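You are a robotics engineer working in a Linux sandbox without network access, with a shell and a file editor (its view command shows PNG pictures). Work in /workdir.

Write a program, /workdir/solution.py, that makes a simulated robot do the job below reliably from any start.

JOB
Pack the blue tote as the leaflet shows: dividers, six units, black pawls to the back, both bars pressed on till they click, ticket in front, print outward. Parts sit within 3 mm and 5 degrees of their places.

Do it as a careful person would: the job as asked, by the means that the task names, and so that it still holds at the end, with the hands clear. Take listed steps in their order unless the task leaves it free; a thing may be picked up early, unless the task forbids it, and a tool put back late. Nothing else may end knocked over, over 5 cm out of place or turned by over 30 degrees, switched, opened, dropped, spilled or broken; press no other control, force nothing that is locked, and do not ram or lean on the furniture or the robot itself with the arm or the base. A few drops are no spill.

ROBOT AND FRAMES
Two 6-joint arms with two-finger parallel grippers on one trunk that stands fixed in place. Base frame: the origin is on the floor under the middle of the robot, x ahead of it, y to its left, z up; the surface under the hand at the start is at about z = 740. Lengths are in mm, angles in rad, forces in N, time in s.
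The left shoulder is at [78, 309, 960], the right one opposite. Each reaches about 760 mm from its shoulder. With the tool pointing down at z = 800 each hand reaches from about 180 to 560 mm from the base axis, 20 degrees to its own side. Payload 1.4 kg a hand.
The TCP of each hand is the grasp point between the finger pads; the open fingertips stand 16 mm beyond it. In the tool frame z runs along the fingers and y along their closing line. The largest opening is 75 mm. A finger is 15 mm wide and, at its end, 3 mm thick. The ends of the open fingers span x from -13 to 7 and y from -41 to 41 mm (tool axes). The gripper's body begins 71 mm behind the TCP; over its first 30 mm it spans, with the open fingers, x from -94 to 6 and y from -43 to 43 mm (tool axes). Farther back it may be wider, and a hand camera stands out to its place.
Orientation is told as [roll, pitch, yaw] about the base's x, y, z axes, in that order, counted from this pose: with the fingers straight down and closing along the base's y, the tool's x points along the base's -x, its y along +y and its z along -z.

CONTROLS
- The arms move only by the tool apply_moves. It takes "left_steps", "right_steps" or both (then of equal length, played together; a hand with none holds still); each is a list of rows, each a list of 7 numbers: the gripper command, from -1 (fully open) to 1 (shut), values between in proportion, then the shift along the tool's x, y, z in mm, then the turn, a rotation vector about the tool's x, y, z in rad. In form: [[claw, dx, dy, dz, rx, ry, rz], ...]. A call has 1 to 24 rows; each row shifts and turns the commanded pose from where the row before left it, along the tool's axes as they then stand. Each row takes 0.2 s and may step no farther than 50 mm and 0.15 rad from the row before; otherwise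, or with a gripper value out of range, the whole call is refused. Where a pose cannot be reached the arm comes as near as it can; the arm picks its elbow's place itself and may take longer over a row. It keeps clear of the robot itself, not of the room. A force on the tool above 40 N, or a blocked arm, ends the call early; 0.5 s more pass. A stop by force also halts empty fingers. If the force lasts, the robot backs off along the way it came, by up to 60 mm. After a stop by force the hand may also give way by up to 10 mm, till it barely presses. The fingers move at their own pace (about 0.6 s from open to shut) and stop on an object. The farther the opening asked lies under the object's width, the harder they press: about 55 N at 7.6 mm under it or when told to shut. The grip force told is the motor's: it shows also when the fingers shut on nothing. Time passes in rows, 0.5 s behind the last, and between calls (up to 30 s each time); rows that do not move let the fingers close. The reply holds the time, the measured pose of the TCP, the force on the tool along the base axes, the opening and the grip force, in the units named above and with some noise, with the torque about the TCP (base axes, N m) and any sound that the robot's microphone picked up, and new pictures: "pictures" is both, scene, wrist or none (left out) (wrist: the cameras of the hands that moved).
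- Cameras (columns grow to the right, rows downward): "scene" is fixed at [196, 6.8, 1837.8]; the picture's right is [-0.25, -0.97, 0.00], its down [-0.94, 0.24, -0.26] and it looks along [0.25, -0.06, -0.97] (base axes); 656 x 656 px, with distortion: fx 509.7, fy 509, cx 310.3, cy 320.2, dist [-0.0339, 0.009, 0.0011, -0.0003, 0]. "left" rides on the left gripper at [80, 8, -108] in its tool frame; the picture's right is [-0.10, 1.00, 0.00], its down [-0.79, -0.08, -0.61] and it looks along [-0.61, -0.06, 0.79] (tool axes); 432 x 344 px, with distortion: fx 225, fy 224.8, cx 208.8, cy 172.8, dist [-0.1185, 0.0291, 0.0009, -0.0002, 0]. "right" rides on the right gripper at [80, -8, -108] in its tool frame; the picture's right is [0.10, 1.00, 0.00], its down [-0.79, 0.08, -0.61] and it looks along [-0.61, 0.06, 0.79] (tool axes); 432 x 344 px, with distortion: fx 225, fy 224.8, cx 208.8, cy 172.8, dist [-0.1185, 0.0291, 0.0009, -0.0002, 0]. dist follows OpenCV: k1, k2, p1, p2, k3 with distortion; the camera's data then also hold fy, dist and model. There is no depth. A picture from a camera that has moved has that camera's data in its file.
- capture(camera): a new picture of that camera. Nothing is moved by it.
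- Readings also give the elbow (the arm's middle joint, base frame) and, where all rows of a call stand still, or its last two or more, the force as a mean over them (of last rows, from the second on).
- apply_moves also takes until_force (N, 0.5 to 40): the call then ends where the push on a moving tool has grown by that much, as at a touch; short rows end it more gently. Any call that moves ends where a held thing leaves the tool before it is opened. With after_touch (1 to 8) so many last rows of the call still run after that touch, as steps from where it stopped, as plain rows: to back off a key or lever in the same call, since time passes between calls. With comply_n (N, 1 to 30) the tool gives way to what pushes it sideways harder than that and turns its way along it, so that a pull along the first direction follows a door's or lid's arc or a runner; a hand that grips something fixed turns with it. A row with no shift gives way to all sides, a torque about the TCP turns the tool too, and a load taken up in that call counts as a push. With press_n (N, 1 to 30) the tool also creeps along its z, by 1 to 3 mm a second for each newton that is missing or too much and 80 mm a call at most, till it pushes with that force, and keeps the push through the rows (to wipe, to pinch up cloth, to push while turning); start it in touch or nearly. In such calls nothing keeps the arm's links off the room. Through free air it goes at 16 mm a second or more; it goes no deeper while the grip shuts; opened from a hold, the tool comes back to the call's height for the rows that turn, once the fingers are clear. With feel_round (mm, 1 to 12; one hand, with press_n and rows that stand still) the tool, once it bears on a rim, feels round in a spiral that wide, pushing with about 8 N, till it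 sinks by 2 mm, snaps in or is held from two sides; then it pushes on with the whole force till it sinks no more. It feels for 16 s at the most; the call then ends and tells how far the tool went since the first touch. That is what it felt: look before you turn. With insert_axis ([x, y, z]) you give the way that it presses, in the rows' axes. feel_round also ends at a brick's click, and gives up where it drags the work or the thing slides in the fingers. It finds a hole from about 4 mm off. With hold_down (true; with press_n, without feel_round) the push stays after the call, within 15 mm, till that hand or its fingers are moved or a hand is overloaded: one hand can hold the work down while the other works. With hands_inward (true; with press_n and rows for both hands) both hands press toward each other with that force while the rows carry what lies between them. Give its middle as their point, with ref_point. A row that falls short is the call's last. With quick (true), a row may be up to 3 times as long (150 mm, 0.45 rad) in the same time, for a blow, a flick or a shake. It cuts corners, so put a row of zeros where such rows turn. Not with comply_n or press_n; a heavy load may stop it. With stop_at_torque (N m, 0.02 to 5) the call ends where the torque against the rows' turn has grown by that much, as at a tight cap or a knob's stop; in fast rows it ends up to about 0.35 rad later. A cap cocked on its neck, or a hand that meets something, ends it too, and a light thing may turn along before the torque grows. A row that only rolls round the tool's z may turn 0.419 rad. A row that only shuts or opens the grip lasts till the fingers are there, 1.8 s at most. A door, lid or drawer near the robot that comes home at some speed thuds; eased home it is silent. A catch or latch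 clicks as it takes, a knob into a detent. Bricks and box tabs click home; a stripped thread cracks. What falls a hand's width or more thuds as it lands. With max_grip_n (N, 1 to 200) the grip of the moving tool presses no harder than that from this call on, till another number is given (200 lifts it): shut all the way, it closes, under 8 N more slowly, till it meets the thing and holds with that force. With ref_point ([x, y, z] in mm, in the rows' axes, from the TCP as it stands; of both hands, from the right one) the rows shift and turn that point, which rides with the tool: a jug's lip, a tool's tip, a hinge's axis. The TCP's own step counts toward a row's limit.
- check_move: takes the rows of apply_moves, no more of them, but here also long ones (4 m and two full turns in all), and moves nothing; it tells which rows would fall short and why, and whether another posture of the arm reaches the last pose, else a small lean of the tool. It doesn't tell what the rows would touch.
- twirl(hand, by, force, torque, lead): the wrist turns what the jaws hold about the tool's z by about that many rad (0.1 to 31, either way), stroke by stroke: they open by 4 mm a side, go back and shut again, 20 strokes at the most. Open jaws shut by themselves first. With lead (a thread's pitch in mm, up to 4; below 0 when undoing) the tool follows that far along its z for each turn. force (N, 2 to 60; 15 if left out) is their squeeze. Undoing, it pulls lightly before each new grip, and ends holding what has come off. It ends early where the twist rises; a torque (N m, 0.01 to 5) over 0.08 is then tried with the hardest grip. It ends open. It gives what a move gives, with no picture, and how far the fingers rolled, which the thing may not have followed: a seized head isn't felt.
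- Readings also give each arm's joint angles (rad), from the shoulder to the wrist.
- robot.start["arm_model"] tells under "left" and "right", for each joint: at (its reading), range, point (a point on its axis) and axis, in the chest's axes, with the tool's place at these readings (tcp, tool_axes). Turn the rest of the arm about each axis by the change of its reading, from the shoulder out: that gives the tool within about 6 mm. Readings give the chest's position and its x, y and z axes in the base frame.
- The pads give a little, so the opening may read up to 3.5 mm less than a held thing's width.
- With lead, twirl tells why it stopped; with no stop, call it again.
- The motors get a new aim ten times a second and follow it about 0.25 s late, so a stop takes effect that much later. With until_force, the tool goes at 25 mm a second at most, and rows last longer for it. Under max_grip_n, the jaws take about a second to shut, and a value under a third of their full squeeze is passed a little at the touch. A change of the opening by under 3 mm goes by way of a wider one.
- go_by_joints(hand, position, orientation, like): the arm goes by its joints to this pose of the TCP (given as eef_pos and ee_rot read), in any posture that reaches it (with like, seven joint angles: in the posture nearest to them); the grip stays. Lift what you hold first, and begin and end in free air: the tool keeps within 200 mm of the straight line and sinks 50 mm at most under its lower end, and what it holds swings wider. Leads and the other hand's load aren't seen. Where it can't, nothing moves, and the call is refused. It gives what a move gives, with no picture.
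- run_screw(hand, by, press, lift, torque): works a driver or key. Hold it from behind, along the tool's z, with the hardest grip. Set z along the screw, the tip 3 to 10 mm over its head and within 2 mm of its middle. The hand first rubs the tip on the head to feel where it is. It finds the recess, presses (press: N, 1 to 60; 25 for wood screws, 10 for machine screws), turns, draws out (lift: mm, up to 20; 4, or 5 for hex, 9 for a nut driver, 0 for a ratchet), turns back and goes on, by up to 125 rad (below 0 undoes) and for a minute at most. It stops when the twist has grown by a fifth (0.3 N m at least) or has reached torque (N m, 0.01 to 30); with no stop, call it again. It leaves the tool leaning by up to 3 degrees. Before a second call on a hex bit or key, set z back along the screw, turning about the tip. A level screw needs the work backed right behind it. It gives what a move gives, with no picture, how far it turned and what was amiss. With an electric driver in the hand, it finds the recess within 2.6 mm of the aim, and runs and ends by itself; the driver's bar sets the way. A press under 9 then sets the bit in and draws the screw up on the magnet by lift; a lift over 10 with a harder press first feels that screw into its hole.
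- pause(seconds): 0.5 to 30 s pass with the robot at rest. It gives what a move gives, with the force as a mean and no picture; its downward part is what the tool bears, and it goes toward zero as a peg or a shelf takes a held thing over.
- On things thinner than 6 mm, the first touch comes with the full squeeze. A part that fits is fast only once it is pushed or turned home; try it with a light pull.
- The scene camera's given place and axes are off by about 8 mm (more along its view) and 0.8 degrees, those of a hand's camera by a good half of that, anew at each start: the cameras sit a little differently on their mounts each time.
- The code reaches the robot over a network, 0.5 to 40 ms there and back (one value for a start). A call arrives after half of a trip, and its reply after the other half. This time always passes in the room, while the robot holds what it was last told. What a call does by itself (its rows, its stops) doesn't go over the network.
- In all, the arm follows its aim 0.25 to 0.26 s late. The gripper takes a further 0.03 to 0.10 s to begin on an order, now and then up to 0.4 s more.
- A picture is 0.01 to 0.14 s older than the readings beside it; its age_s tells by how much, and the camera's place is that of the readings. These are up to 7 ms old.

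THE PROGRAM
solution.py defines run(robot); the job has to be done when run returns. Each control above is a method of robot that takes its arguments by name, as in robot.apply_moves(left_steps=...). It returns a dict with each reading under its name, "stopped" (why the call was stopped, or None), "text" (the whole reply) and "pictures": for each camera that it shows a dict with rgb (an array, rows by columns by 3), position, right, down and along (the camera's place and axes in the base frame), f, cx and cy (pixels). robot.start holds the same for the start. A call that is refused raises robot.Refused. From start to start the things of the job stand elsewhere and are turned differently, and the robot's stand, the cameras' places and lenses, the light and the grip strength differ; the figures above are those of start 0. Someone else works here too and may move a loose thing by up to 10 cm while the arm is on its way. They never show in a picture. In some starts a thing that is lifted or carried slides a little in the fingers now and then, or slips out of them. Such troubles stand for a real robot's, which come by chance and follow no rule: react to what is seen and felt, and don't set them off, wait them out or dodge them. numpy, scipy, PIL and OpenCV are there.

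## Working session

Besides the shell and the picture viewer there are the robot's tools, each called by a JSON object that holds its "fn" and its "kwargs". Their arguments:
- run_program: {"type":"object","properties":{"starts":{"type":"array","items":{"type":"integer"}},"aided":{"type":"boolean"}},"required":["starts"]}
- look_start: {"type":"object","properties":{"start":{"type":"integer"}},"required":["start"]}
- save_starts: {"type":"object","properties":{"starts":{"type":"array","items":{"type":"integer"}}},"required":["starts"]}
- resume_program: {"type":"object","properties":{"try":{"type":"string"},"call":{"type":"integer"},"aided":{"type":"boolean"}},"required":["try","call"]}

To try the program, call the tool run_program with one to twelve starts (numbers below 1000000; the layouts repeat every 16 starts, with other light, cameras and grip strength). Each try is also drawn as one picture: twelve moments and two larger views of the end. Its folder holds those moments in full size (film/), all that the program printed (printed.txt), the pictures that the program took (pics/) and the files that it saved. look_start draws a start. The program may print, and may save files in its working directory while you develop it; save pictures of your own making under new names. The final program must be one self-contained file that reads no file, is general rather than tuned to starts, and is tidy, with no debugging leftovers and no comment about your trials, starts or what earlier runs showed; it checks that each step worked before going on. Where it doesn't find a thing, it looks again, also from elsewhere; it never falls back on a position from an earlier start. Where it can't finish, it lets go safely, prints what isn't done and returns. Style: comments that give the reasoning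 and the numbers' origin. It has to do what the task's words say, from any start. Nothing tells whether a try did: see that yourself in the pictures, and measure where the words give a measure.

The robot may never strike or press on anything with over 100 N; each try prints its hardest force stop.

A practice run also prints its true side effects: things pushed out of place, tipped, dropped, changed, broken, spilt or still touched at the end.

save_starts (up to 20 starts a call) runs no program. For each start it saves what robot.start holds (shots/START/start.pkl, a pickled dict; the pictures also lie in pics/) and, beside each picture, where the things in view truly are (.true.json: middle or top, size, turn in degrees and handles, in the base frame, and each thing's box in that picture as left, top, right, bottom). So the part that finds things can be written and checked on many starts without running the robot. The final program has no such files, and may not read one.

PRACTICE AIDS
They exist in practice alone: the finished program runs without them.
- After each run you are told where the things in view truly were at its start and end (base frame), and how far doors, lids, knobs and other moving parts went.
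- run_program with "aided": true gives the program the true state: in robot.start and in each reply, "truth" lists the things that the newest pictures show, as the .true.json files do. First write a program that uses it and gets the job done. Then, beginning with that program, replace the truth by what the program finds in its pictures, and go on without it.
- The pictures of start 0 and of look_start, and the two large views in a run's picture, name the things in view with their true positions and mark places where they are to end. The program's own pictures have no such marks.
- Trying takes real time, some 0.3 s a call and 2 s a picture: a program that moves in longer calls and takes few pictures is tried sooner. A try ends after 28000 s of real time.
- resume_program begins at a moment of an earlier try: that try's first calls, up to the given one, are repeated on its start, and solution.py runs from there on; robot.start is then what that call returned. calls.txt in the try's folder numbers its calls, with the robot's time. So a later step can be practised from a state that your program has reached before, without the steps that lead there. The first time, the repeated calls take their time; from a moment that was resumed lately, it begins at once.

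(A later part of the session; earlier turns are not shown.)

{"fn": "run_program", "kwargs": {"starts": [81,83,87,89,91,93,94,96,99,106], "aided": true}}

```text
start 81: the program ran to its end; ended at 319 s after 174 calls; force stops 0; side effects: none; picture: runs/035_start81/film.png
truly, at the start (base frame, mm): long divider middle [440.0, -253.0, 777.0], turned 0.0 degrees; short divider middle [475.0, -177.0, 777.0], turned 0.0 degrees; short divider middle [458.0, -218.0, 777.0], turned -4.0 degrees; finished ratchet unit middle [338.0, 230.0, 767.0], turned -3.0 degrees; finished ratchet unit middle [352.0, 337.0, 767.0], turned -3.0 degrees; finished ratchet unit middle [450.0, 239.0, 767.0], turned -174.0 degrees; finished ratchet unit middle [467.0, 365.0, 767.0], turned 8.0 degrees; finished ratchet unit middle [603.0, 241.0, 767.0], turned 3.0 degrees; finished ratchet unit middle [661.0, 352.0, 767.0], turned 163.0 degrees; lot ticket middle [328.0, -198.0, 789.0], turned -90.0 degrees; yellow stacking bar middle [440.0, -291.0, 753.0], turned -90.0 degrees; yellow stacking bar middle [440.0, -331.0, 753.0], turned -90.0 degrees; blue tote middle [452.0, 15.0, 772.0], turned -90.0 degrees; jack board middle [304.0, -717.0, 755.0], turned -90.0 degrees; jack board middle [370.0, -717.0, 755.0], turned -90.0 degrees; jack board middle [436.0, -717.0, 755.0], turned -90.0 degrees
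truly, at the end (base frame, mm): long divider middle [453.0, 15.0, 769.0], turned 90.0 degrees; short divider middle [453.0, -29.0, 769.0], turned 0.0 degrees; short divider middle [452.0, 60.0, 769.0], turned 0.0 degrees; finished ratchet unit middle [338.0, 230.0, 767.0], turned -3.0 degrees; finished ratchet unit middle [352.0, 337.0, 767.0], turned -3.0 degrees; finished ratchet unit middle [450.0, 239.0, 767.0], turned -174.0 degrees; finished ratchet unit middle [467.0, 365.0, 767.0], turned 8.0 degrees; finished ratchet unit middle [603.0, 241.0, 767.0], turned 3.0 degrees; finished ratchet unit middle [661.0, 352.0, 767.0], turned 163.0 degrees; lot ticket middle [328.0, -198.0, 789.0], turned -90.0 degrees; yellow stacking bar middle [440.0, -291.0, 753.0], turned -90.0 degrees; yellow stacking bar middle [440.0, -331.0, 753.0], turned -90.0 degrees; blue tote middle [452.0, 15.0, 772.0], turned -90.0 degrees; leaflet middle [695.0, -29.0, 873.0], turned -91.0 degrees
TypeError: <lambda>() takes 4 positional arguments but 5 were given

start 83: the program ran to its end; ended at 324 s after 191 calls; force stops 0; side effects: none; picture: runs/035_start83/film.png
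truly, at the start (base frame, mm): long divider middle [540.0, -303.0, 777.0], turned 0.0 degrees; short divider middle [574.0, -240.0, 777.0], turned 2.0 degrees; short divider middle [575.0, -265.0, 777.0], turned 0.0 degrees; finished ratchet unit middle [431.0, 193.0, 767.0], turned -1.0 degrees; finished ratchet unit middle [440.0, 297.0, 767.0], turned -12.0 degrees; finished ratchet unit middle [553.0, 181.0, 767.0], turned 179.0 degrees; finished ratchet unit middle [563.0, 292.0, 767.0], turned 6.0 degrees; finished ratchet unit middle [748.0, 194.0, 767.0], turned 5.0 degrees; finished ratchet unit middle [712.0, 303.0, 767.0], turned -175.0 degrees; lot ticket middle [428.0, -248.0, 789.0], turned -90.0 degrees; yellow stacking bar middle [540.0, -341.0, 753.0], turned -90.0 degrees; yellow stacking bar middle [540.0, -381.0, 753.0], turned -90.0 degrees; folded blue t-shirt middle [419.0, 553.0, 769.0], turned -89.0 degrees; folded blue t-shirt middle [426.0, 556.0, 749.0], turned -91.0 degrees; jack board middle [404.0, -767.0, 755.0], turned -90.0 degrees
truly, at the end (base frame, mm): long divider middle [551.0, -34.0, 769.0], turned 90.0 degrees; short divider middle [551.0, -79.0, 769.0], turned 0.0 degrees; short divider middle [552.0, 10.0, 769.0], turned 0.0 degrees; finished ratchet unit middle [431.0, 193.0, 767.0], turned -1.0 degrees; finished ratchet unit middle [440.0, 297.0, 767.0], turned -12.0 degrees; finished ratchet unit middle [553.0, 181.0, 767.0], turned 179.0 degrees; finished ratchet unit middle [748.0, 194.0, 767.0], turned 5.0 degrees; finished ratchet unit middle [712.0, 303.0, 767.0], turned -175.0 degrees; lot ticket middle [428.0, -248.0, 789.0], turned -90.0 degrees; yellow stacking bar middle [540.0, -341.0, 753.0], turned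 -90.0 degrees; yellow stacking bar middle [540.0, -381.0, 753.0], turned -90.0 degrees; blue tote middle [551.0, -35.0, 772.0], turned -90.0 degrees; leaflet middle [792.0, -75.0, 873.0], turned -90.0 degrees
TypeError: <lambda>() takes 4 positional arguments but 5 were given

start 87: the program ran to its end; ended at 366 s after 214 calls; force stops 0; side effects: none; picture: runs/035_start87/film.png
truly, at the start (base frame, mm): long divider middle [540.0, -253.0, 777.0], turned 0.0 degrees; short divider middle [555.0, -186.0, 777.0], turned 1.0 degrees; short divider middle [569.0, -228.0, 777.0], turned 2.0 degrees; finished ratchet unit middle [447.0, 226.0, 767.0], turned 6.0 degrees; finished ratchet unit middle [442.0, 342.0, 767.0], turned -7.0 degrees; finished ratchet unit middle [568.0, 230.0, 767.0], turned -178.0 degrees; finished ratchet unit middle [575.0, 363.0, 767.0], turned 0.0 degrees; finished ratchet unit middle [714.0, 241.0, 767.0], turned 1.0 degrees; finished ratchet unit middle [710.0, 358.0, 767.0], turned 169.0 degrees; lot ticket middle [428.0, -198.0, 789.0], turned -90.0 degrees; yellow stacking bar middle [540.0, -291.0, 753.0], turned -90.0 degrees; yellow stacking bar middle [540.0, -331.0, 753.0], turned -90.0 degrees; folded blue t-shirt middle [418.0, 603.0, 769.0], turned -89.0 degrees; folded blue t-shirt middle [425.0, 606.0, 749.0], turned -91.0 degrees; jack board middle [404.0, -717.0, 755.0], turned -90.0 degrees; jack board middle [470.0, -717.0, 755.0], turned -90.0 degrees
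truly, at the end (base frame, mm): long divider middle [550.0, 14.0, 769.0], turned 91.0 degrees; short divider middle [551.0, -30.0, 769.0], turned 0.0 degrees; short divider middle [549.0, 59.0, 769.0], turned 0.0 degrees; finished ratchet unit middle [447.0, 226.0, 767.0], turned 6.0 degrees; finished ratchet unit middle [442.0, 342.0, 767.0], turned -7.0 degrees; finished ratchet unit middle [568.0, 230.0, 767.0], turned -178.0 degrees; finished ratchet unit middle [575.0, 363.0, 767.0], turned 0.0 degrees; finished ratchet unit middle [714.0, 241.0, 767.0], turned 1.0 degrees; finished ratchet unit middle [710.0, 358.0, 767.0], turned 169.0 degrees; lot ticket middle [428.0, -198.0, 789.0], turned -90.0 degrees; yellow stacking bar middle [540.0, -291.0, 753.0], turned -90.0 degrees; yellow stacking bar middle [540.0, -331.0, 753.0], turned -90.0 degrees; blue tote middle [550.0, 14.0, 772.0], turned -90.0 degrees; leaflet middle [792.0, -25.0, 873.0], turned -90.0 degrees
TypeError: <lambda>() takes 4 positional arguments but 5 were given

start 89: the program ran to its end; ended at 404 s after 236 calls; force stops 0; side effects: none; picture: runs/035_start89/film.png
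truly, at the start (base frame, mm): long divider middle [540.0, -303.0, 777.0], turned 0.0 degrees; short divider middle [575.0, -227.0, 777.0], turned 0.0 degrees; short divider middle [570.0, -281.0, 777.0], turned 0.0 degrees; finished ratchet unit middle [446.0, 178.0, 767.0], turned -5.0 degrees; finished ratchet unit middle [434.0, 288.0, 767.0], turned -5.0 degrees; finished ratchet unit middle [559.0, 181.0, 767.0], turned 178.0 degrees; finished ratchet unit middle [562.0, 306.0, 767.0], turned 11.0 degrees; finished ratchet unit middle [704.0, 196.0, 767.0], turned 4.0 degrees; finished ratchet unit middle [814.0, 222.0, 767.0], turned 178.0 degrees; lot ticket middle [428.0, -248.0, 789.0], turned -90.0 degrees; yellow stacking bar middle [540.0, -341.0, 753.0], turned -90.0 degrees; yellow stacking bar middle [540.0, -381.0, 753.0], turned -90.0 degrees; folded blue t-shirt middle [419.0, 553.0, 769.0], turned -89.0 degrees; folded blue t-shirt middle [426.0, 556.0, 749.0], turned -91.0 degrees; jack board middle [404.0, -767.0, 755.0], turned -90.0 degrees; jack board middle [470.0, -767.0, 755.0], turned -90.0 degrees
truly, at the end (base frame, mm): long divider middle [545.0, -40.0, 769.0], turned 91.0 degrees; short divider middle [545.0, -84.0, 769.0], turned 1.0 degrees; short divider middle [544.0, 5.0, 769.0], turned 1.0 degrees; finished ratchet unit middle [446.0, 178.0, 767.0], turned -5.0 degrees; finished ratchet unit middle [434.0, 288.0, 767.0], turned -5.0 degrees; finished ratchet unit middle [559.0, 181.0, 767.0], turned 178.0 degrees; finished ratchet unit middle [562.0, 306.0, 767.0], turned 11.0 degrees; finished ratchet unit middle [704.0, 196.0, 767.0], turned 4.0 degrees; finished ratchet unit middle [814.0, 222.0, 767.0], turned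 178.0 degrees; lot ticket middle [428.0, -248.0, 789.0], turned -90.0 degrees; yellow stacking bar middle [540.0, -341.0, 753.0], turned -90.0 degrees; yellow stacking bar middle [540.0, -381.0, 753.0], turned -90.0 degrees; blue tote middle [544.0, -40.0, 772.0], turned -89.0 degrees; leaflet middle [792.0, -75.0, 873.0], turned -90.0 degrees
TypeError: <lambda>() takes 4 positional arguments but 5 were given

start 91: the program ran to its end; ended at 306 s after 174 calls; force stops 0; side effects: none; picture: runs/035_start91/film.png
truly, at the start (base frame, mm): long divider middle [540.0, -253.0, 777.0], turned 0.0 degrees; short divider middle [575.0, -177.0, 777.0], turned 0.0 degrees; short divider middle [570.0, -211.0, 777.0], turned -4.0 degrees; finished ratchet unit middle [425.0, 238.0, 767.0], turned -7.0 degrees; finished ratchet unit middle [442.0, 361.0, 767.0], turned -3.0 degrees; finished ratchet unit middle [552.0, 234.0, 767.0], turned 168.0 degrees; finished ratchet unit middle [573.0, 354.0, 767.0], turned 6.0 degrees; finished ratchet unit middle [687.0, 237.0, 767.0], turned 0.0 degrees; finished ratchet unit middle [701.0, 362.0, 767.0], turned 177.0 degrees; lot ticket middle [428.0, -198.0, 789.0], turned -90.0 degrees; yellow stacking bar middle [540.0, -291.0, 753.0], turned -90.0 degrees; yellow stacking bar middle [540.0, -331.0, 753.0], turned -90.0 degrees; blue tote middle [552.0, 15.0, 772.0], turned -90.0 degrees; jack board middle [404.0, -717.0, 755.0], turned -90.0 degrees; jack board middle [470.0, -717.0, 755.0], turned -90.0 degrees; jack board middle [404.0, -777.0, 755.0], turned -90.0 degrees
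truly, at the end (base frame, mm): long divider middle [552.0, 15.0, 769.0], turned 90.0 degrees; short divider middle [552.0, -30.0, 769.0], turned 0.0 degrees; short divider middle [552.0, 60.0, 769.0], turned 0.0 degrees; finished ratchet unit middle [425.0, 238.0, 767.0], turned -7.0 degrees; finished ratchet unit middle [442.0, 361.0, 767.0], turned -3.0 degrees; finished ratchet unit middle [552.0, 234.0, 767.0], turned 168.0 degrees; finished ratchet unit middle [573.0, 354.0, 767.0], turned 6.0 degrees; finished ratchet unit middle [687.0, 237.0, 767.0], turned 0.0 degrees; finished ratchet unit middle [701.0, 362.0, 767.0], turned 177.0 degrees; lot ticket middle [428.0, -198.0, 789.0], turned -90.0 degrees; yellow stacking bar middle [540.0, -291.0, 753.0], turned -90.0 degrees; yellow stacking bar middle [540.0, -331.0, 753.0], turned -90.0 degrees; blue tote middle [552.0, 15.0, 772.0], turned -90.0 degrees; leaflet middle [792.0, -25.0, 873.0], turned -90.0 degrees
TypeError: <lambda>() takes 4 positional arguments but 5 were given

start 93: the program ran to its end; ended at 331 s after 173 calls; force stops 0; side effects: none; picture: runs/035_start93/film.png
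truly, at the start (base frame, mm): long divider middle [390.0, -153.0, 777.0], turned 0.0 degrees; short divider middle [425.0, -77.0, 777.0], turned 0.0 degrees; short divider middle [411.0, -123.0, 777.0], turned 1.0 degrees; finished ratchet unit middle [306.0, 329.0, 767.0], turned 0.0 degrees; finished ratchet unit middle [283.0, 432.0, 767.0], turned -17.0 degrees; finished ratchet unit middle [427.0, 333.0, 767.0], turned 175.0 degrees; finished ratchet unit middle [415.0, 446.0, 767.0], turned 18.0 degrees; finished ratchet unit middle [548.0, 343.0, 767.0], turned 6.0 degrees; finished ratchet unit middle [550.0, 449.0, 767.0], turned 166.0 degrees; lot ticket middle [278.0, -98.0, 789.0], turned -90.0 degrees; yellow stacking bar middle [390.0, -191.0, 753.0], turned -90.0 degrees; yellow stacking bar middle [390.0, -231.0, 753.0], turned -90.0 degrees; blue tote middle [402.0, 115.0, 772.0], turned -90.0 degrees; folded blue t-shirt middle [268.0, 703.0, 769.0], turned -89.0 degrees; folded blue t-shirt middle [275.0, 706.0, 749.0], turned -91.0 degrees; leaflet middle [642.0, 75.0, 873.0], turned -90.0 degrees
truly, at the end (base frame, mm): long divider middle [402.0, 115.0, 769.0], turned 90.0 degrees; short divider middle [402.0, 160.0, 769.0], turned 0.0 degrees; short divider middle [403.0, 71.0, 769.0], turned 0.0 degrees; finished ratchet unit middle [306.0, 329.0, 767.0], turned 0.0 degrees; finished ratchet unit middle [427.0, 333.0, 767.0], turned 175.0 degrees; finished ratchet unit middle [415.0, 446.0, 767.0], turned 18.0 degrees; finished ratchet unit middle [548.0, 343.0, 767.0], turned 6.0 degrees; finished ratchet unit middle [550.0, 449.0, 767.0], turned 166.0 degrees; lot ticket middle [278.0, -98.0, 789.0], turned -90.0 degrees; yellow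 stacking bar middle [390.0, -191.0, 753.0], turned -90.0 degrees; yellow stacking bar middle [390.0, -231.0, 753.0], turned -90.0 degrees; blue tote middle [402.0, 116.0, 772.0], turned -90.0 degrees; leaflet middle [642.0, 75.0, 873.0], turned -90.0 degrees
TypeError: <lambda>() takes 4 positional arguments but 5 were given

start 94: the program ran to its end; ended at 290 s after 169 calls; force stops 0; side effects: none; picture: runs/035_start94/film.png
truly, at the start (base frame, mm): long divider middle [540.0, -353.0, 777.0], turned 0.0 degrees; short divider middle [564.0, -289.0, 777.0], turned -2.0 degrees; short divider middle [575.0, -315.0, 777.0], turned 0.0 degrees; finished ratchet unit middle [435.0, 132.0, 767.0], turned 13.0 degrees; finished ratchet unit middle [429.0, 247.0, 767.0], turned -20.0 degrees; finished ratchet unit middle [565.0, 135.0, 767.0], turned 167.0 degrees; finished ratchet unit middle [560.0, 257.0, 767.0], turned 5.0 degrees; finished ratchet unit middle [704.0, 145.0, 767.0], turned 4.0 degrees; finished ratchet unit middle [725.0, 254.0, 767.0], turned -170.0 degrees; lot ticket middle [428.0, -298.0, 789.0], turned -90.0 degrees; yellow stacking bar middle [540.0, -391.0, 753.0], turned -90.0 degrees; yellow stacking bar middle [540.0, -431.0, 753.0], turned -90.0 degrees; folded blue t-shirt middle [419.0, 503.0, 769.0], turned -89.0 degrees; folded blue t-shirt middle [426.0, 506.0, 749.0], turned -91.0 degrees; jack board middle [404.0, -817.0, 755.0], turned -90.0 degrees
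truly, at the end (base frame, mm): long divider middle [552.0, -86.0, 769.0], turned 90.0 degrees; short divider middle [553.0, -41.0, 769.0], turned 0.0 degrees; short divider middle [552.0, -131.0, 769.0], turned 0.0 degrees; finished ratchet unit middle [435.0, 132.0, 767.0], turned 13.0 degrees; finished ratchet unit middle [429.0, 247.0, 767.0], turned -20.0 degrees; finished ratchet unit middle [565.0, 135.0, 767.0], turned 167.0 degrees; finished ratchet unit middle [560.0, 257.0, 767.0], turned 5.0 degrees; finished ratchet unit middle [704.0, 145.0, 767.0], turned 4.0 degrees; finished ratchet unit middle [725.0, 254.0, 767.0], turned -170.0 degrees; lot ticket middle [428.0, -298.0, 789.0], turned -90.0 degrees; yellow stacking bar middle [540.0, -391.0, 753.0], turned -90.0 degrees; yellow stacking bar middle [540.0, -431.0, 753.0], turned -90.0 degrees; blue tote middle [552.0, -85.0, 772.0], turned -90.0 degrees; leaflet middle [792.0, -125.0, 873.0], turned -90.0 degrees
TypeError: <lambda>() takes 4 positional arguments but 5 were given

start 96: the program ran to its end; ended at 353 s after 206 calls; force stops 0; side effects: none; picture: runs/035_start96/film.png
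truly, at the start (base frame, mm): long divider middle [540.0, -353.0, 777.0], turned 0.0 degrees; short divider middle [575.0, -277.0, 777.0], turned 0.0 degrees; short divider middle [557.0, -307.0, 777.0], turned 0.0 degrees; finished ratchet unit middle [441.0, 126.0, 767.0], turned 11.0 degrees; finished ratchet unit middle [433.0, 239.0, 767.0], turned -7.0 degrees; finished ratchet unit middle [572.0, 143.0, 767.0], turned -178.0 degrees; finished ratchet unit middle [572.0, 259.0, 767.0], turned 0.0 degrees; finished ratchet unit middle [687.0, 137.0, 767.0], turned 0.0 degrees; finished ratchet unit middle [689.0, 244.0, 767.0], turned 180.0 degrees; lot ticket middle [428.0, -298.0, 789.0], turned -90.0 degrees; yellow stacking bar middle [540.0, -391.0, 753.0], turned -90.0 degrees; yellow stacking bar middle [540.0, -431.0, 753.0], turned -90.0 degrees; folded blue t-shirt middle [419.0, 503.0, 769.0], turned -89.0 degrees; folded blue t-shirt middle [426.0, 506.0, 749.0], turned -91.0 degrees; jack board middle [404.0, -817.0, 755.0], turned -90.0 degrees
truly, at the end (base frame, mm): long divider middle [551.0, -85.0, 769.0], turned 90.0 degrees; short divider middle [550.0, -129.0, 769.0], turned 0.0 degrees; short divider middle [550.0, -40.0, 769.0], turned 0.0 degrees; finished ratchet unit middle [441.0, 126.0, 767.0], turned 11.0 degrees; finished ratchet unit middle [433.0, 239.0, 767.0], turned -7.0 degrees; finished ratchet unit middle [572.0, 143.0, 767.0], turned -178.0 degrees; finished ratchet unit middle [572.0, 259.0, 767.0], turned 0.0 degrees; finished ratchet unit middle [687.0, 137.0, 767.0], turned 0.0 degrees; finished ratchet unit middle [689.0, 244.0, 767.0], turned 180.0 degrees; lot ticket middle [428.0, -298.0, 789.0], turned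 -90.0 degrees; yellow stacking bar middle [540.0, -391.0, 753.0], turned -90.0 degrees; yellow stacking bar middle [540.0, -431.0, 753.0], turned -90.0 degrees; blue tote middle [551.0, -85.0, 772.0], turned -90.0 degrees; leaflet middle [792.0, -125.0, 873.0], turned -90.0 degrees
TypeError: <lambda>() takes 4 positional arguments but 5 were given

start 99: the program ran to its end; ended at 383 s after 227 calls; force stops 0; side effects: none; picture: runs/035_start99/film.png
truly, at the start (base frame, mm): long divider middle [540.0, -303.0, 777.0], turned 0.0 degrees; short divider middle [574.0, -240.0, 777.0], turned 2.0 degrees; short divider middle [575.0, -265.0, 777.0], turned 0.0 degrees; finished ratchet unit middle [431.0, 193.0, 767.0], turned -1.0 degrees; finished ratchet unit middle [440.0, 297.0, 767.0], turned -12.0 degrees; finished ratchet unit middle [553.0, 181.0, 767.0], turned 179.0 degrees; finished ratchet unit middle [563.0, 292.0, 767.0], turned 6.0 degrees; finished ratchet unit middle [748.0, 194.0, 767.0], turned 5.0 degrees; finished ratchet unit middle [712.0, 303.0, 767.0], turned -175.0 degrees; lot ticket middle [428.0, -248.0, 789.0], turned -90.0 degrees; yellow stacking bar middle [540.0, -341.0, 753.0], turned -90.0 degrees; yellow stacking bar middle [540.0, -381.0, 753.0], turned -90.0 degrees; folded blue t-shirt middle [419.0, 553.0, 769.0], turned -89.0 degrees; folded blue t-shirt middle [426.0, 556.0, 749.0], turned -91.0 degrees; blue tote middle [552.0, -35.0, 772.0], turned -90.0 degrees
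truly, at the end (base frame, mm): long divider middle [550.0, -36.0, 769.0], turned 90.0 degrees; short divider middle [550.0, -80.0, 769.0], turned 0.0 degrees; short divider middle [549.0, 8.0, 769.0], turned 0.0 degrees; finished ratchet unit middle [431.0, 193.0, 767.0], turned -1.0 degrees; finished ratchet unit middle [440.0, 297.0, 767.0], turned -12.0 degrees; finished ratchet unit middle [553.0, 181.0, 767.0], turned 179.0 degrees; finished ratchet unit middle [563.0, 292.0, 767.0], turned 6.0 degrees; finished ratchet unit middle [748.0, 194.0, 767.0], turned 5.0 degrees; finished ratchet unit middle [712.0, 303.0, 767.0], turned -175.0 degrees; lot ticket middle [428.0, -248.0, 789.0], turned -90.0 degrees; yellow stacking bar middle [540.0, -341.0, 753.0], turned -90.0 degrees; yellow stacking bar middle [540.0, -381.0, 753.0], turned -90.0 degrees; blue tote middle [549.0, -36.0, 772.0], turned -90.0 degrees; leaflet middle [792.0, -75.0, 873.0], turned -90.0 degrees
TypeError: <lambda>() takes 4 positional arguments but 5 were given

start 106: the program ran to its end; ended at 310 s after 175 calls; force stops 0; side effects: none; picture: runs/035_start106/film.png
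truly, at the start (base frame, mm): long divider middle [540.0, -203.0, 777.0], turned 0.0 degrees; short divider middle [575.0, -127.0, 777.0], turned 0.0 degrees; short divider middle [566.0, -181.0, 777.0], turned -1.0 degrees; finished ratchet unit middle [444.0, 272.0, 767.0], turned 3.0 degrees; finished ratchet unit middle [434.0, 374.0, 767.0], turned -7.0 degrees; finished ratchet unit middle [569.0, 277.0, 767.0], turned -177.0 degrees; finished ratchet unit middle [545.0, 407.0, 767.0], turned -1.0 degrees; finished ratchet unit middle [687.0, 287.0, 767.0], turned 0.0 degrees; finished ratchet unit middle [715.0, 391.0, 767.0], turned 171.0 degrees; lot ticket middle [428.0, -148.0, 789.0], turned -90.0 degrees; yellow stacking bar middle [540.0, -241.0, 753.0], turned -90.0 degrees; yellow stacking bar middle [540.0, -281.0, 753.0], turned -90.0 degrees; jack board middle [404.0, -667.0, 755.0], turned -90.0 degrees; blue tote middle [552.0, 65.0, 772.0], turned -90.0 degrees; jack board middle [470.0, -667.0, 755.0], turned -90.0 degrees; jack board middle [404.0, -727.0, 755.0], turned -90.0 degrees
truly, at the end (base frame, mm): long divider middle [552.0, 66.0, 769.0], turned 90.0 degrees; short divider middle [552.0, 110.0, 769.0], turned 0.0 degrees; short divider middle [552.0, 21.0, 769.0], turned 0.0 degrees; finished ratchet unit middle [444.0, 272.0, 767.0], turned 3.0 degrees; finished ratchet unit middle [434.0, 374.0, 767.0], turned -7.0 degrees; finished ratchet unit middle [569.0, 277.0, 767.0], turned -177.0 degrees; finished ratchet unit middle [545.0, 407.0, 767.0], turned -1.0 degrees; finished ratchet unit middle [687.0, 287.0, 767.0], turned 0.0 degrees; finished ratchet unit middle [715.0, 391.0, 767.0], turned 171.0 degrees; lot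 ticket middle [428.0, -148.0, 789.0], turned -90.0 degrees; yellow stacking bar middle [540.0, -241.0, 753.0], turned -90.0 degrees; yellow stacking bar middle [540.0, -281.0, 753.0], turned -90.0 degrees; blue tote middle [552.0, 66.0, 772.0], turned -90.0 degrees; leaflet middle [792.0, 25.0, 873.0], turned -90.0 degrees
TypeError: <lambda>() takes 4 positional arguments but 5 were given
```

```bash
cd /workdir; ls; ls src dev bak; wc -l src/*.py; cat dev/log_head.py; cat dev/full.py; cat dev/mk.sh
```

```text
bak
dev
pics
runs
shots
solution.py
src
start0
v
bak:
clean_028.py
src_a
src_b
src_c
src_d
src_e
src_f
src_g

dev:
C0.pkl
S0.pkl
S1.pkl
S7.pkl
an.pkl
an0.py
an1.py
an2.py
an3.py
an4.py
an5.py
an6.py
arr.py
bench.py
cal0.py
cal1.py
cal2.py
cal7.py
cmd.py
cmd2.py
crop.py
data.py
e1.py
e2.py
e3.py
e4.py
e5.py
e6.py
e7.py
e8.py
e9.py
ed.py
esterr.py
exp_head.py
fing0.py
fit.py
fr.pkl
fr0.py
fr1.py
fr2.py
fr3.py
fr4.py
fr5.py
fr6.py
fr7.py
free.pkl
free.py
full.py
g0.py
g1.py
g2.py
g3.py
h0.py
h1.py
h2.py
judge.py
k0.py
kin.py
kin_body.py
leaf.pkl
leaf.py
leafA.pkl
lib.py
log_head.py
mk.sh
mont.py
ortho.py
ov.py
ovs.py
pic.py
plan0.py
plan1.py
plan2.py
r1.py
rack0.py
rack1.py
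rp.py
scene0.py
sfm.py
snap.py
snap_a.pkl
strokes.py
sub.py
t.py
t1.py
t2.py
t3.py
t4.py
t5.py
tk.py
tote0.py
tote1.py
tote2.py
tq.py
tr.py
unit0.py
unit1.py
vis0.py
x1.py
x2.py
x3.py
x4.py
x5.py

src:
a_geom.py
b_shapes.py
c_vision.py
d_arm.py
e_bench.py
e_parts.py
f_find.py
g_hands.py
h_job.py
   209 src/a_geom.py
   298 src/b_shapes.py
   329 src/c_vision.py
   347 src/d_arm.py
   155 src/e_bench.py
   103 src/e_parts.py
   204 src/f_find.py
   282 src/g_hands.py
   286 src/h_job.py
  2213 total


import pickle as _pickle, time as _time, traceback as _tb, os as _os
np.set_printoptions(precision=1,suppress=True,linewidth=170)
LOG=open('log.txt','w',buffering=1); STATE={'calls':0,'pics':0,'clock':0,'truth':{}}
def P(*a): print(f"[{STATE['calls']} {STATE['clock']:.0f}s]",*a,file=LOG)
def extra(r): return [x for x in r['text'].split('\n') if x and not x.startswith(('left_','right_','chest','clock','truth','stops so far')) and 'joints allow' not in x]
class Logged:
    def __init__(s,robot):
        s._r=robot; s.start=robot.start; s.Refused=robot.Refused; s.log=[('start',{},robot.start)]
    def __getattr__(s,n):
        def f(**k):
            try: r=getattr(s._r,n)(**k)
            except s.Refused as e: P('REFUSED',n,str(e)[:200]); raise
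            s.log.append((n,k,r)); STATE['calls']+=1; STATE['clock']=r.get('clock',STATE['clock'])
            if r.get('truth'): STATE['truth']=r['truth']
            if n!='capture' and extra(r): P('  robot:',' | '.join(extra(r))[:300])
            return r
        return f
    def note(s,tag,**k): s.log.append(('note',dict(k,tag=tag),None))
    def save(s): _pickle.dump(s.log,open('log.pkl','wb'))
def _overlay(fit,sc=2):
    ims=[]; k=0
    for e in fit.edges:
        im=cv2.resize(e.view.image.astype(np.uint8),None,fx=sc,fy=sc,interpolation=cv2.INTER_CUBIC)
        for p,g in zip(e.pixels,getattr(fit,'good',[])[k:]):
            cv2.circle(im,tuple(int(round(x)) for x in (p+.5)*sc-.5),1,(0,255,0) if g else (255,0,0),-1)
        k+=len(e.pixels); ims.append(im[::-1,::-1] if im.shape[0]!=im.shape[1] else im)
    h=max(i.shape[0] for i in ims)
    return np.concatenate([np.pad(i,((0,h-i.shape[0]),(0,0),(0,0))) for i in ims],1)
_os.makedirs('ov',exist_ok=True)
def fmt(F): return f"{F[:3,3]} r{rotvec(F[:3,:3])/DEG}"
def diff(A,B): return f"{A[:3,3]-B[:3,3]} r{rotvec(A[:3,:3]@B[:3,:3].T)/DEG}"
QUIET=[]
_see=Bench.see
def see(self,views,needed,helpers=(),accept=.55):
    if QUIET: return _see(self,views,needed,helpers,accept)
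    view=views[0]; rel=lambda t:inv(view.locate()[0])@t.frame
    before=[rel(t) for t in needed]; ok=_see(self,views,needed,helpers,accept); STATE['pics']+=1; n=STATE['pics']
    if self.fit.edges: cv2.imwrite(f'ov/{n:03d}.jpg',_overlay(self.fit)[...,::-1])
    C=view.locate()[0]
    P(f'see#{n}',ok,' '.join(f'{t.name.replace("divider","").replace("hand ","").strip()}:{s:.2f}' for t,s in self.shares.items() if not isinstance(t,HandPart) or s<.6),f'doubt {getattr(self.fit,"doubt",0):.1f}',*[diff(t.frame,C@b) for t,b in zip(needed[:1],before)])
    return ok
Bench.see=see
_move=Arm.move
def move(self,goal,*a,**k):
    t=self.tool; s=_move(self,goal,*a,**k); P(f'  move {self.name} by {goal[:3,3]-t[:3,3]} err',diff(self.tool,goal),'F',self.force,s or ''); return s
Arm.move=move
_aim=Arm.aim
def aim(self,goal,keys,tol):
    c=STATE['calls']; m0=self.landing(goal,keys)[1]; r=_aim(self,goal,keys,tol); P(f'  aim {r} in {STATE["calls"]-c}: {abs(m0[:-3]).max():.1f} ->',self.landing(goal,keys)[1]); return r
Arm.aim=aim
_land=Arm.land
def land(self,goal,keys,beyond):
    s=_land(self,goal,keys,beyond); P(f'  land {beyond} err',(place(self.tool,keys)-place(goal,keys)).ravel(),'F',self.force,s or ''); return s
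Arm.land=land
def truth(j,part):
    tr=STATE['truth']; T=[t for t in tr if 'tote' in t['name']]; c=[x for x in tr if part.name in x['name']]
    mid=place(part.frame,(part.shape.low+part.shape.high)/2)
    if c:
        c=min(c,key=lambda x:np.linalg.norm(x['centre']-mid)); P('TRUTH',part.name,c['centre'],c['yaw'],c['tilt'],c['foot_top_z'],'tote',T and (T[0]['centre'][:2],T[0]['yaw']),'| est',fmt(inv(j.tote.frame)@part.frame))
def _hook(cls,name,after=None,before=None):
    f=getattr(cls,name)
    def g(self,*a,**k):
        if before: before(self,*a)
        r=f(self,*a,**k)
        if after: after(self,r,*a)
        return r
    setattr(cls,name,g)
_hook(Hands,'pick',before=lambda j,arm,part,grip:P('PICK',arm.name,part.name,part.frame[:2,3],round(yaw_of(part.frame)/DEG),'tip',place(part.grips[grip],TIP),'lean',round(np.arcsin(-part.grips[grip][2,0])/DEG)),after=lambda j,r,arm,*a:P('  width',arm.opening))
def _tinit(s,*a): Exception.__init__(s,*a); P('TROUBLE',*a)
Trouble.__init__=_tinit
_release=Hands.release
def release(j,arm,*a):
    STATE['released']=arm.held; _release(j,arm,*a)
Hands.release=release
_hook(Job,'insert',after=lambda j,r,*a:(P('INSERTED',r),truth(j,STATE['released'])))
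_hook(Hands,'lower',after=lambda j,r,arm,goal,end,*a:P('  lowered',r,end,j.misfit(arm.held,goal).ravel(),'F',arm.force))
_search=Survey.search
def search(j,part):
    P('SEARCH',part.name,part.last_seen is not None and fmt(part.last_seen))
    try: _search(j,part); P('FOUND',fmt(part.frame)); truth(j,part)
    except Trouble as e:
        P('TRUTHS',[(t['centre'],t['yaw'],t['tilt']) for t in STATE['truth'] if part.name in t['name']])
        raise
Survey.search=search
def snapshot(j):
    name=lambda c:None if c is None else c.name
    return dict(belief=j.belief.copy(),things=[(t.nominal,name(t.carrier),getattr(t,'last_seen',None)) for t in j.things],
        packed={j.things.index(p):g for p,g in j.packed.items()},spots=j.spots,
        arms={n:{k:getattr(a,k) for k in ('command','mount','joints','play','opening','asked_opening','band_error','adrift')} for n,a in j.arms.items()})
_hook(Job,'unit_sits',after=lambda j,r,unit,goal,*a:(P('SITS',r,diff(inv(j.tote.frame)@unit.frame,goal)),truth(j,unit)))
_hook(Arm,'push',after=lambda a,r,p,f:P('  push',f,a.force))
_hook(Hands,'look_at_load',after=lambda j,r,arm,*a:P('  load',r,fmt(inv(j.tote.frame)@arm.held.frame),'inhand',arm.belief.mean[arm.held.block]*[1,1,1,57,57,57]))
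_hook(Survey,'choose',before=lambda *a:QUIET.append(1),after=lambda j,r,v,t,*a:(QUIET.clear(),P('choose',t.name,r,fmt(t.frame) if r else '')))
def logged(go):
    def run(robot):
        robot=Logged(robot); t0=_time.time()
        try: go(robot)
        except Exception: P(_tb.format_exc()); print(_tb.format_exc().strip().split("\n")[-1][-90:])
        finally: robot.save(); P('real',_time.time()-t0,'cpu',_time.process_time())
    return run
def restore(robot,s):
    if isinstance(s,str): s=_pickle.load(open(f'/workdir/dev/snap_{s}.pkl','rb'))
    robot.start=s['start']; j=Job(robot); j.belief.restore(s['belief']); j.spots=s['spots']; j.leg_end=s.get('leg_end')
    who={**j.arms,'tote':j.tote,'rack':j.rack,None:None}
    for t,(nominal,carrier,last) in zip(j.things,s['things']):
        t.nominal,t.carrier,t.last_seen=nominal,who[carrier],last
        if carrier in j.arms: j.arms[carrier].held=t
    j.packed={j.things[k]:g for k,g in s['packed'].items()}
    for n,a in s['arms'].items():
        for k,v in a.items(): setattr(j.arms[n],k,v)
    return j
def T(name): return [(*[int(v) for v in x['centre']],int(x['yaw']),x['tilt']) for x in STATE['truth'] if name in x['name']]
def go(robot):
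    j=Job(robot)
    try: j.pack(); P('DONE')
    except Trouble as e: P('GAVE UP',e); print('GAVE UP',e,[s[0] for s in j.steps][:1])
    j.let_go()
run=logged(go)
#!/bin/bash
cd /workdir; cat src/[a-z]_*.py dev/log_head.py "$@" > solution.py; python -c "import ast;ast.parse(open('solution.py').read())"
```

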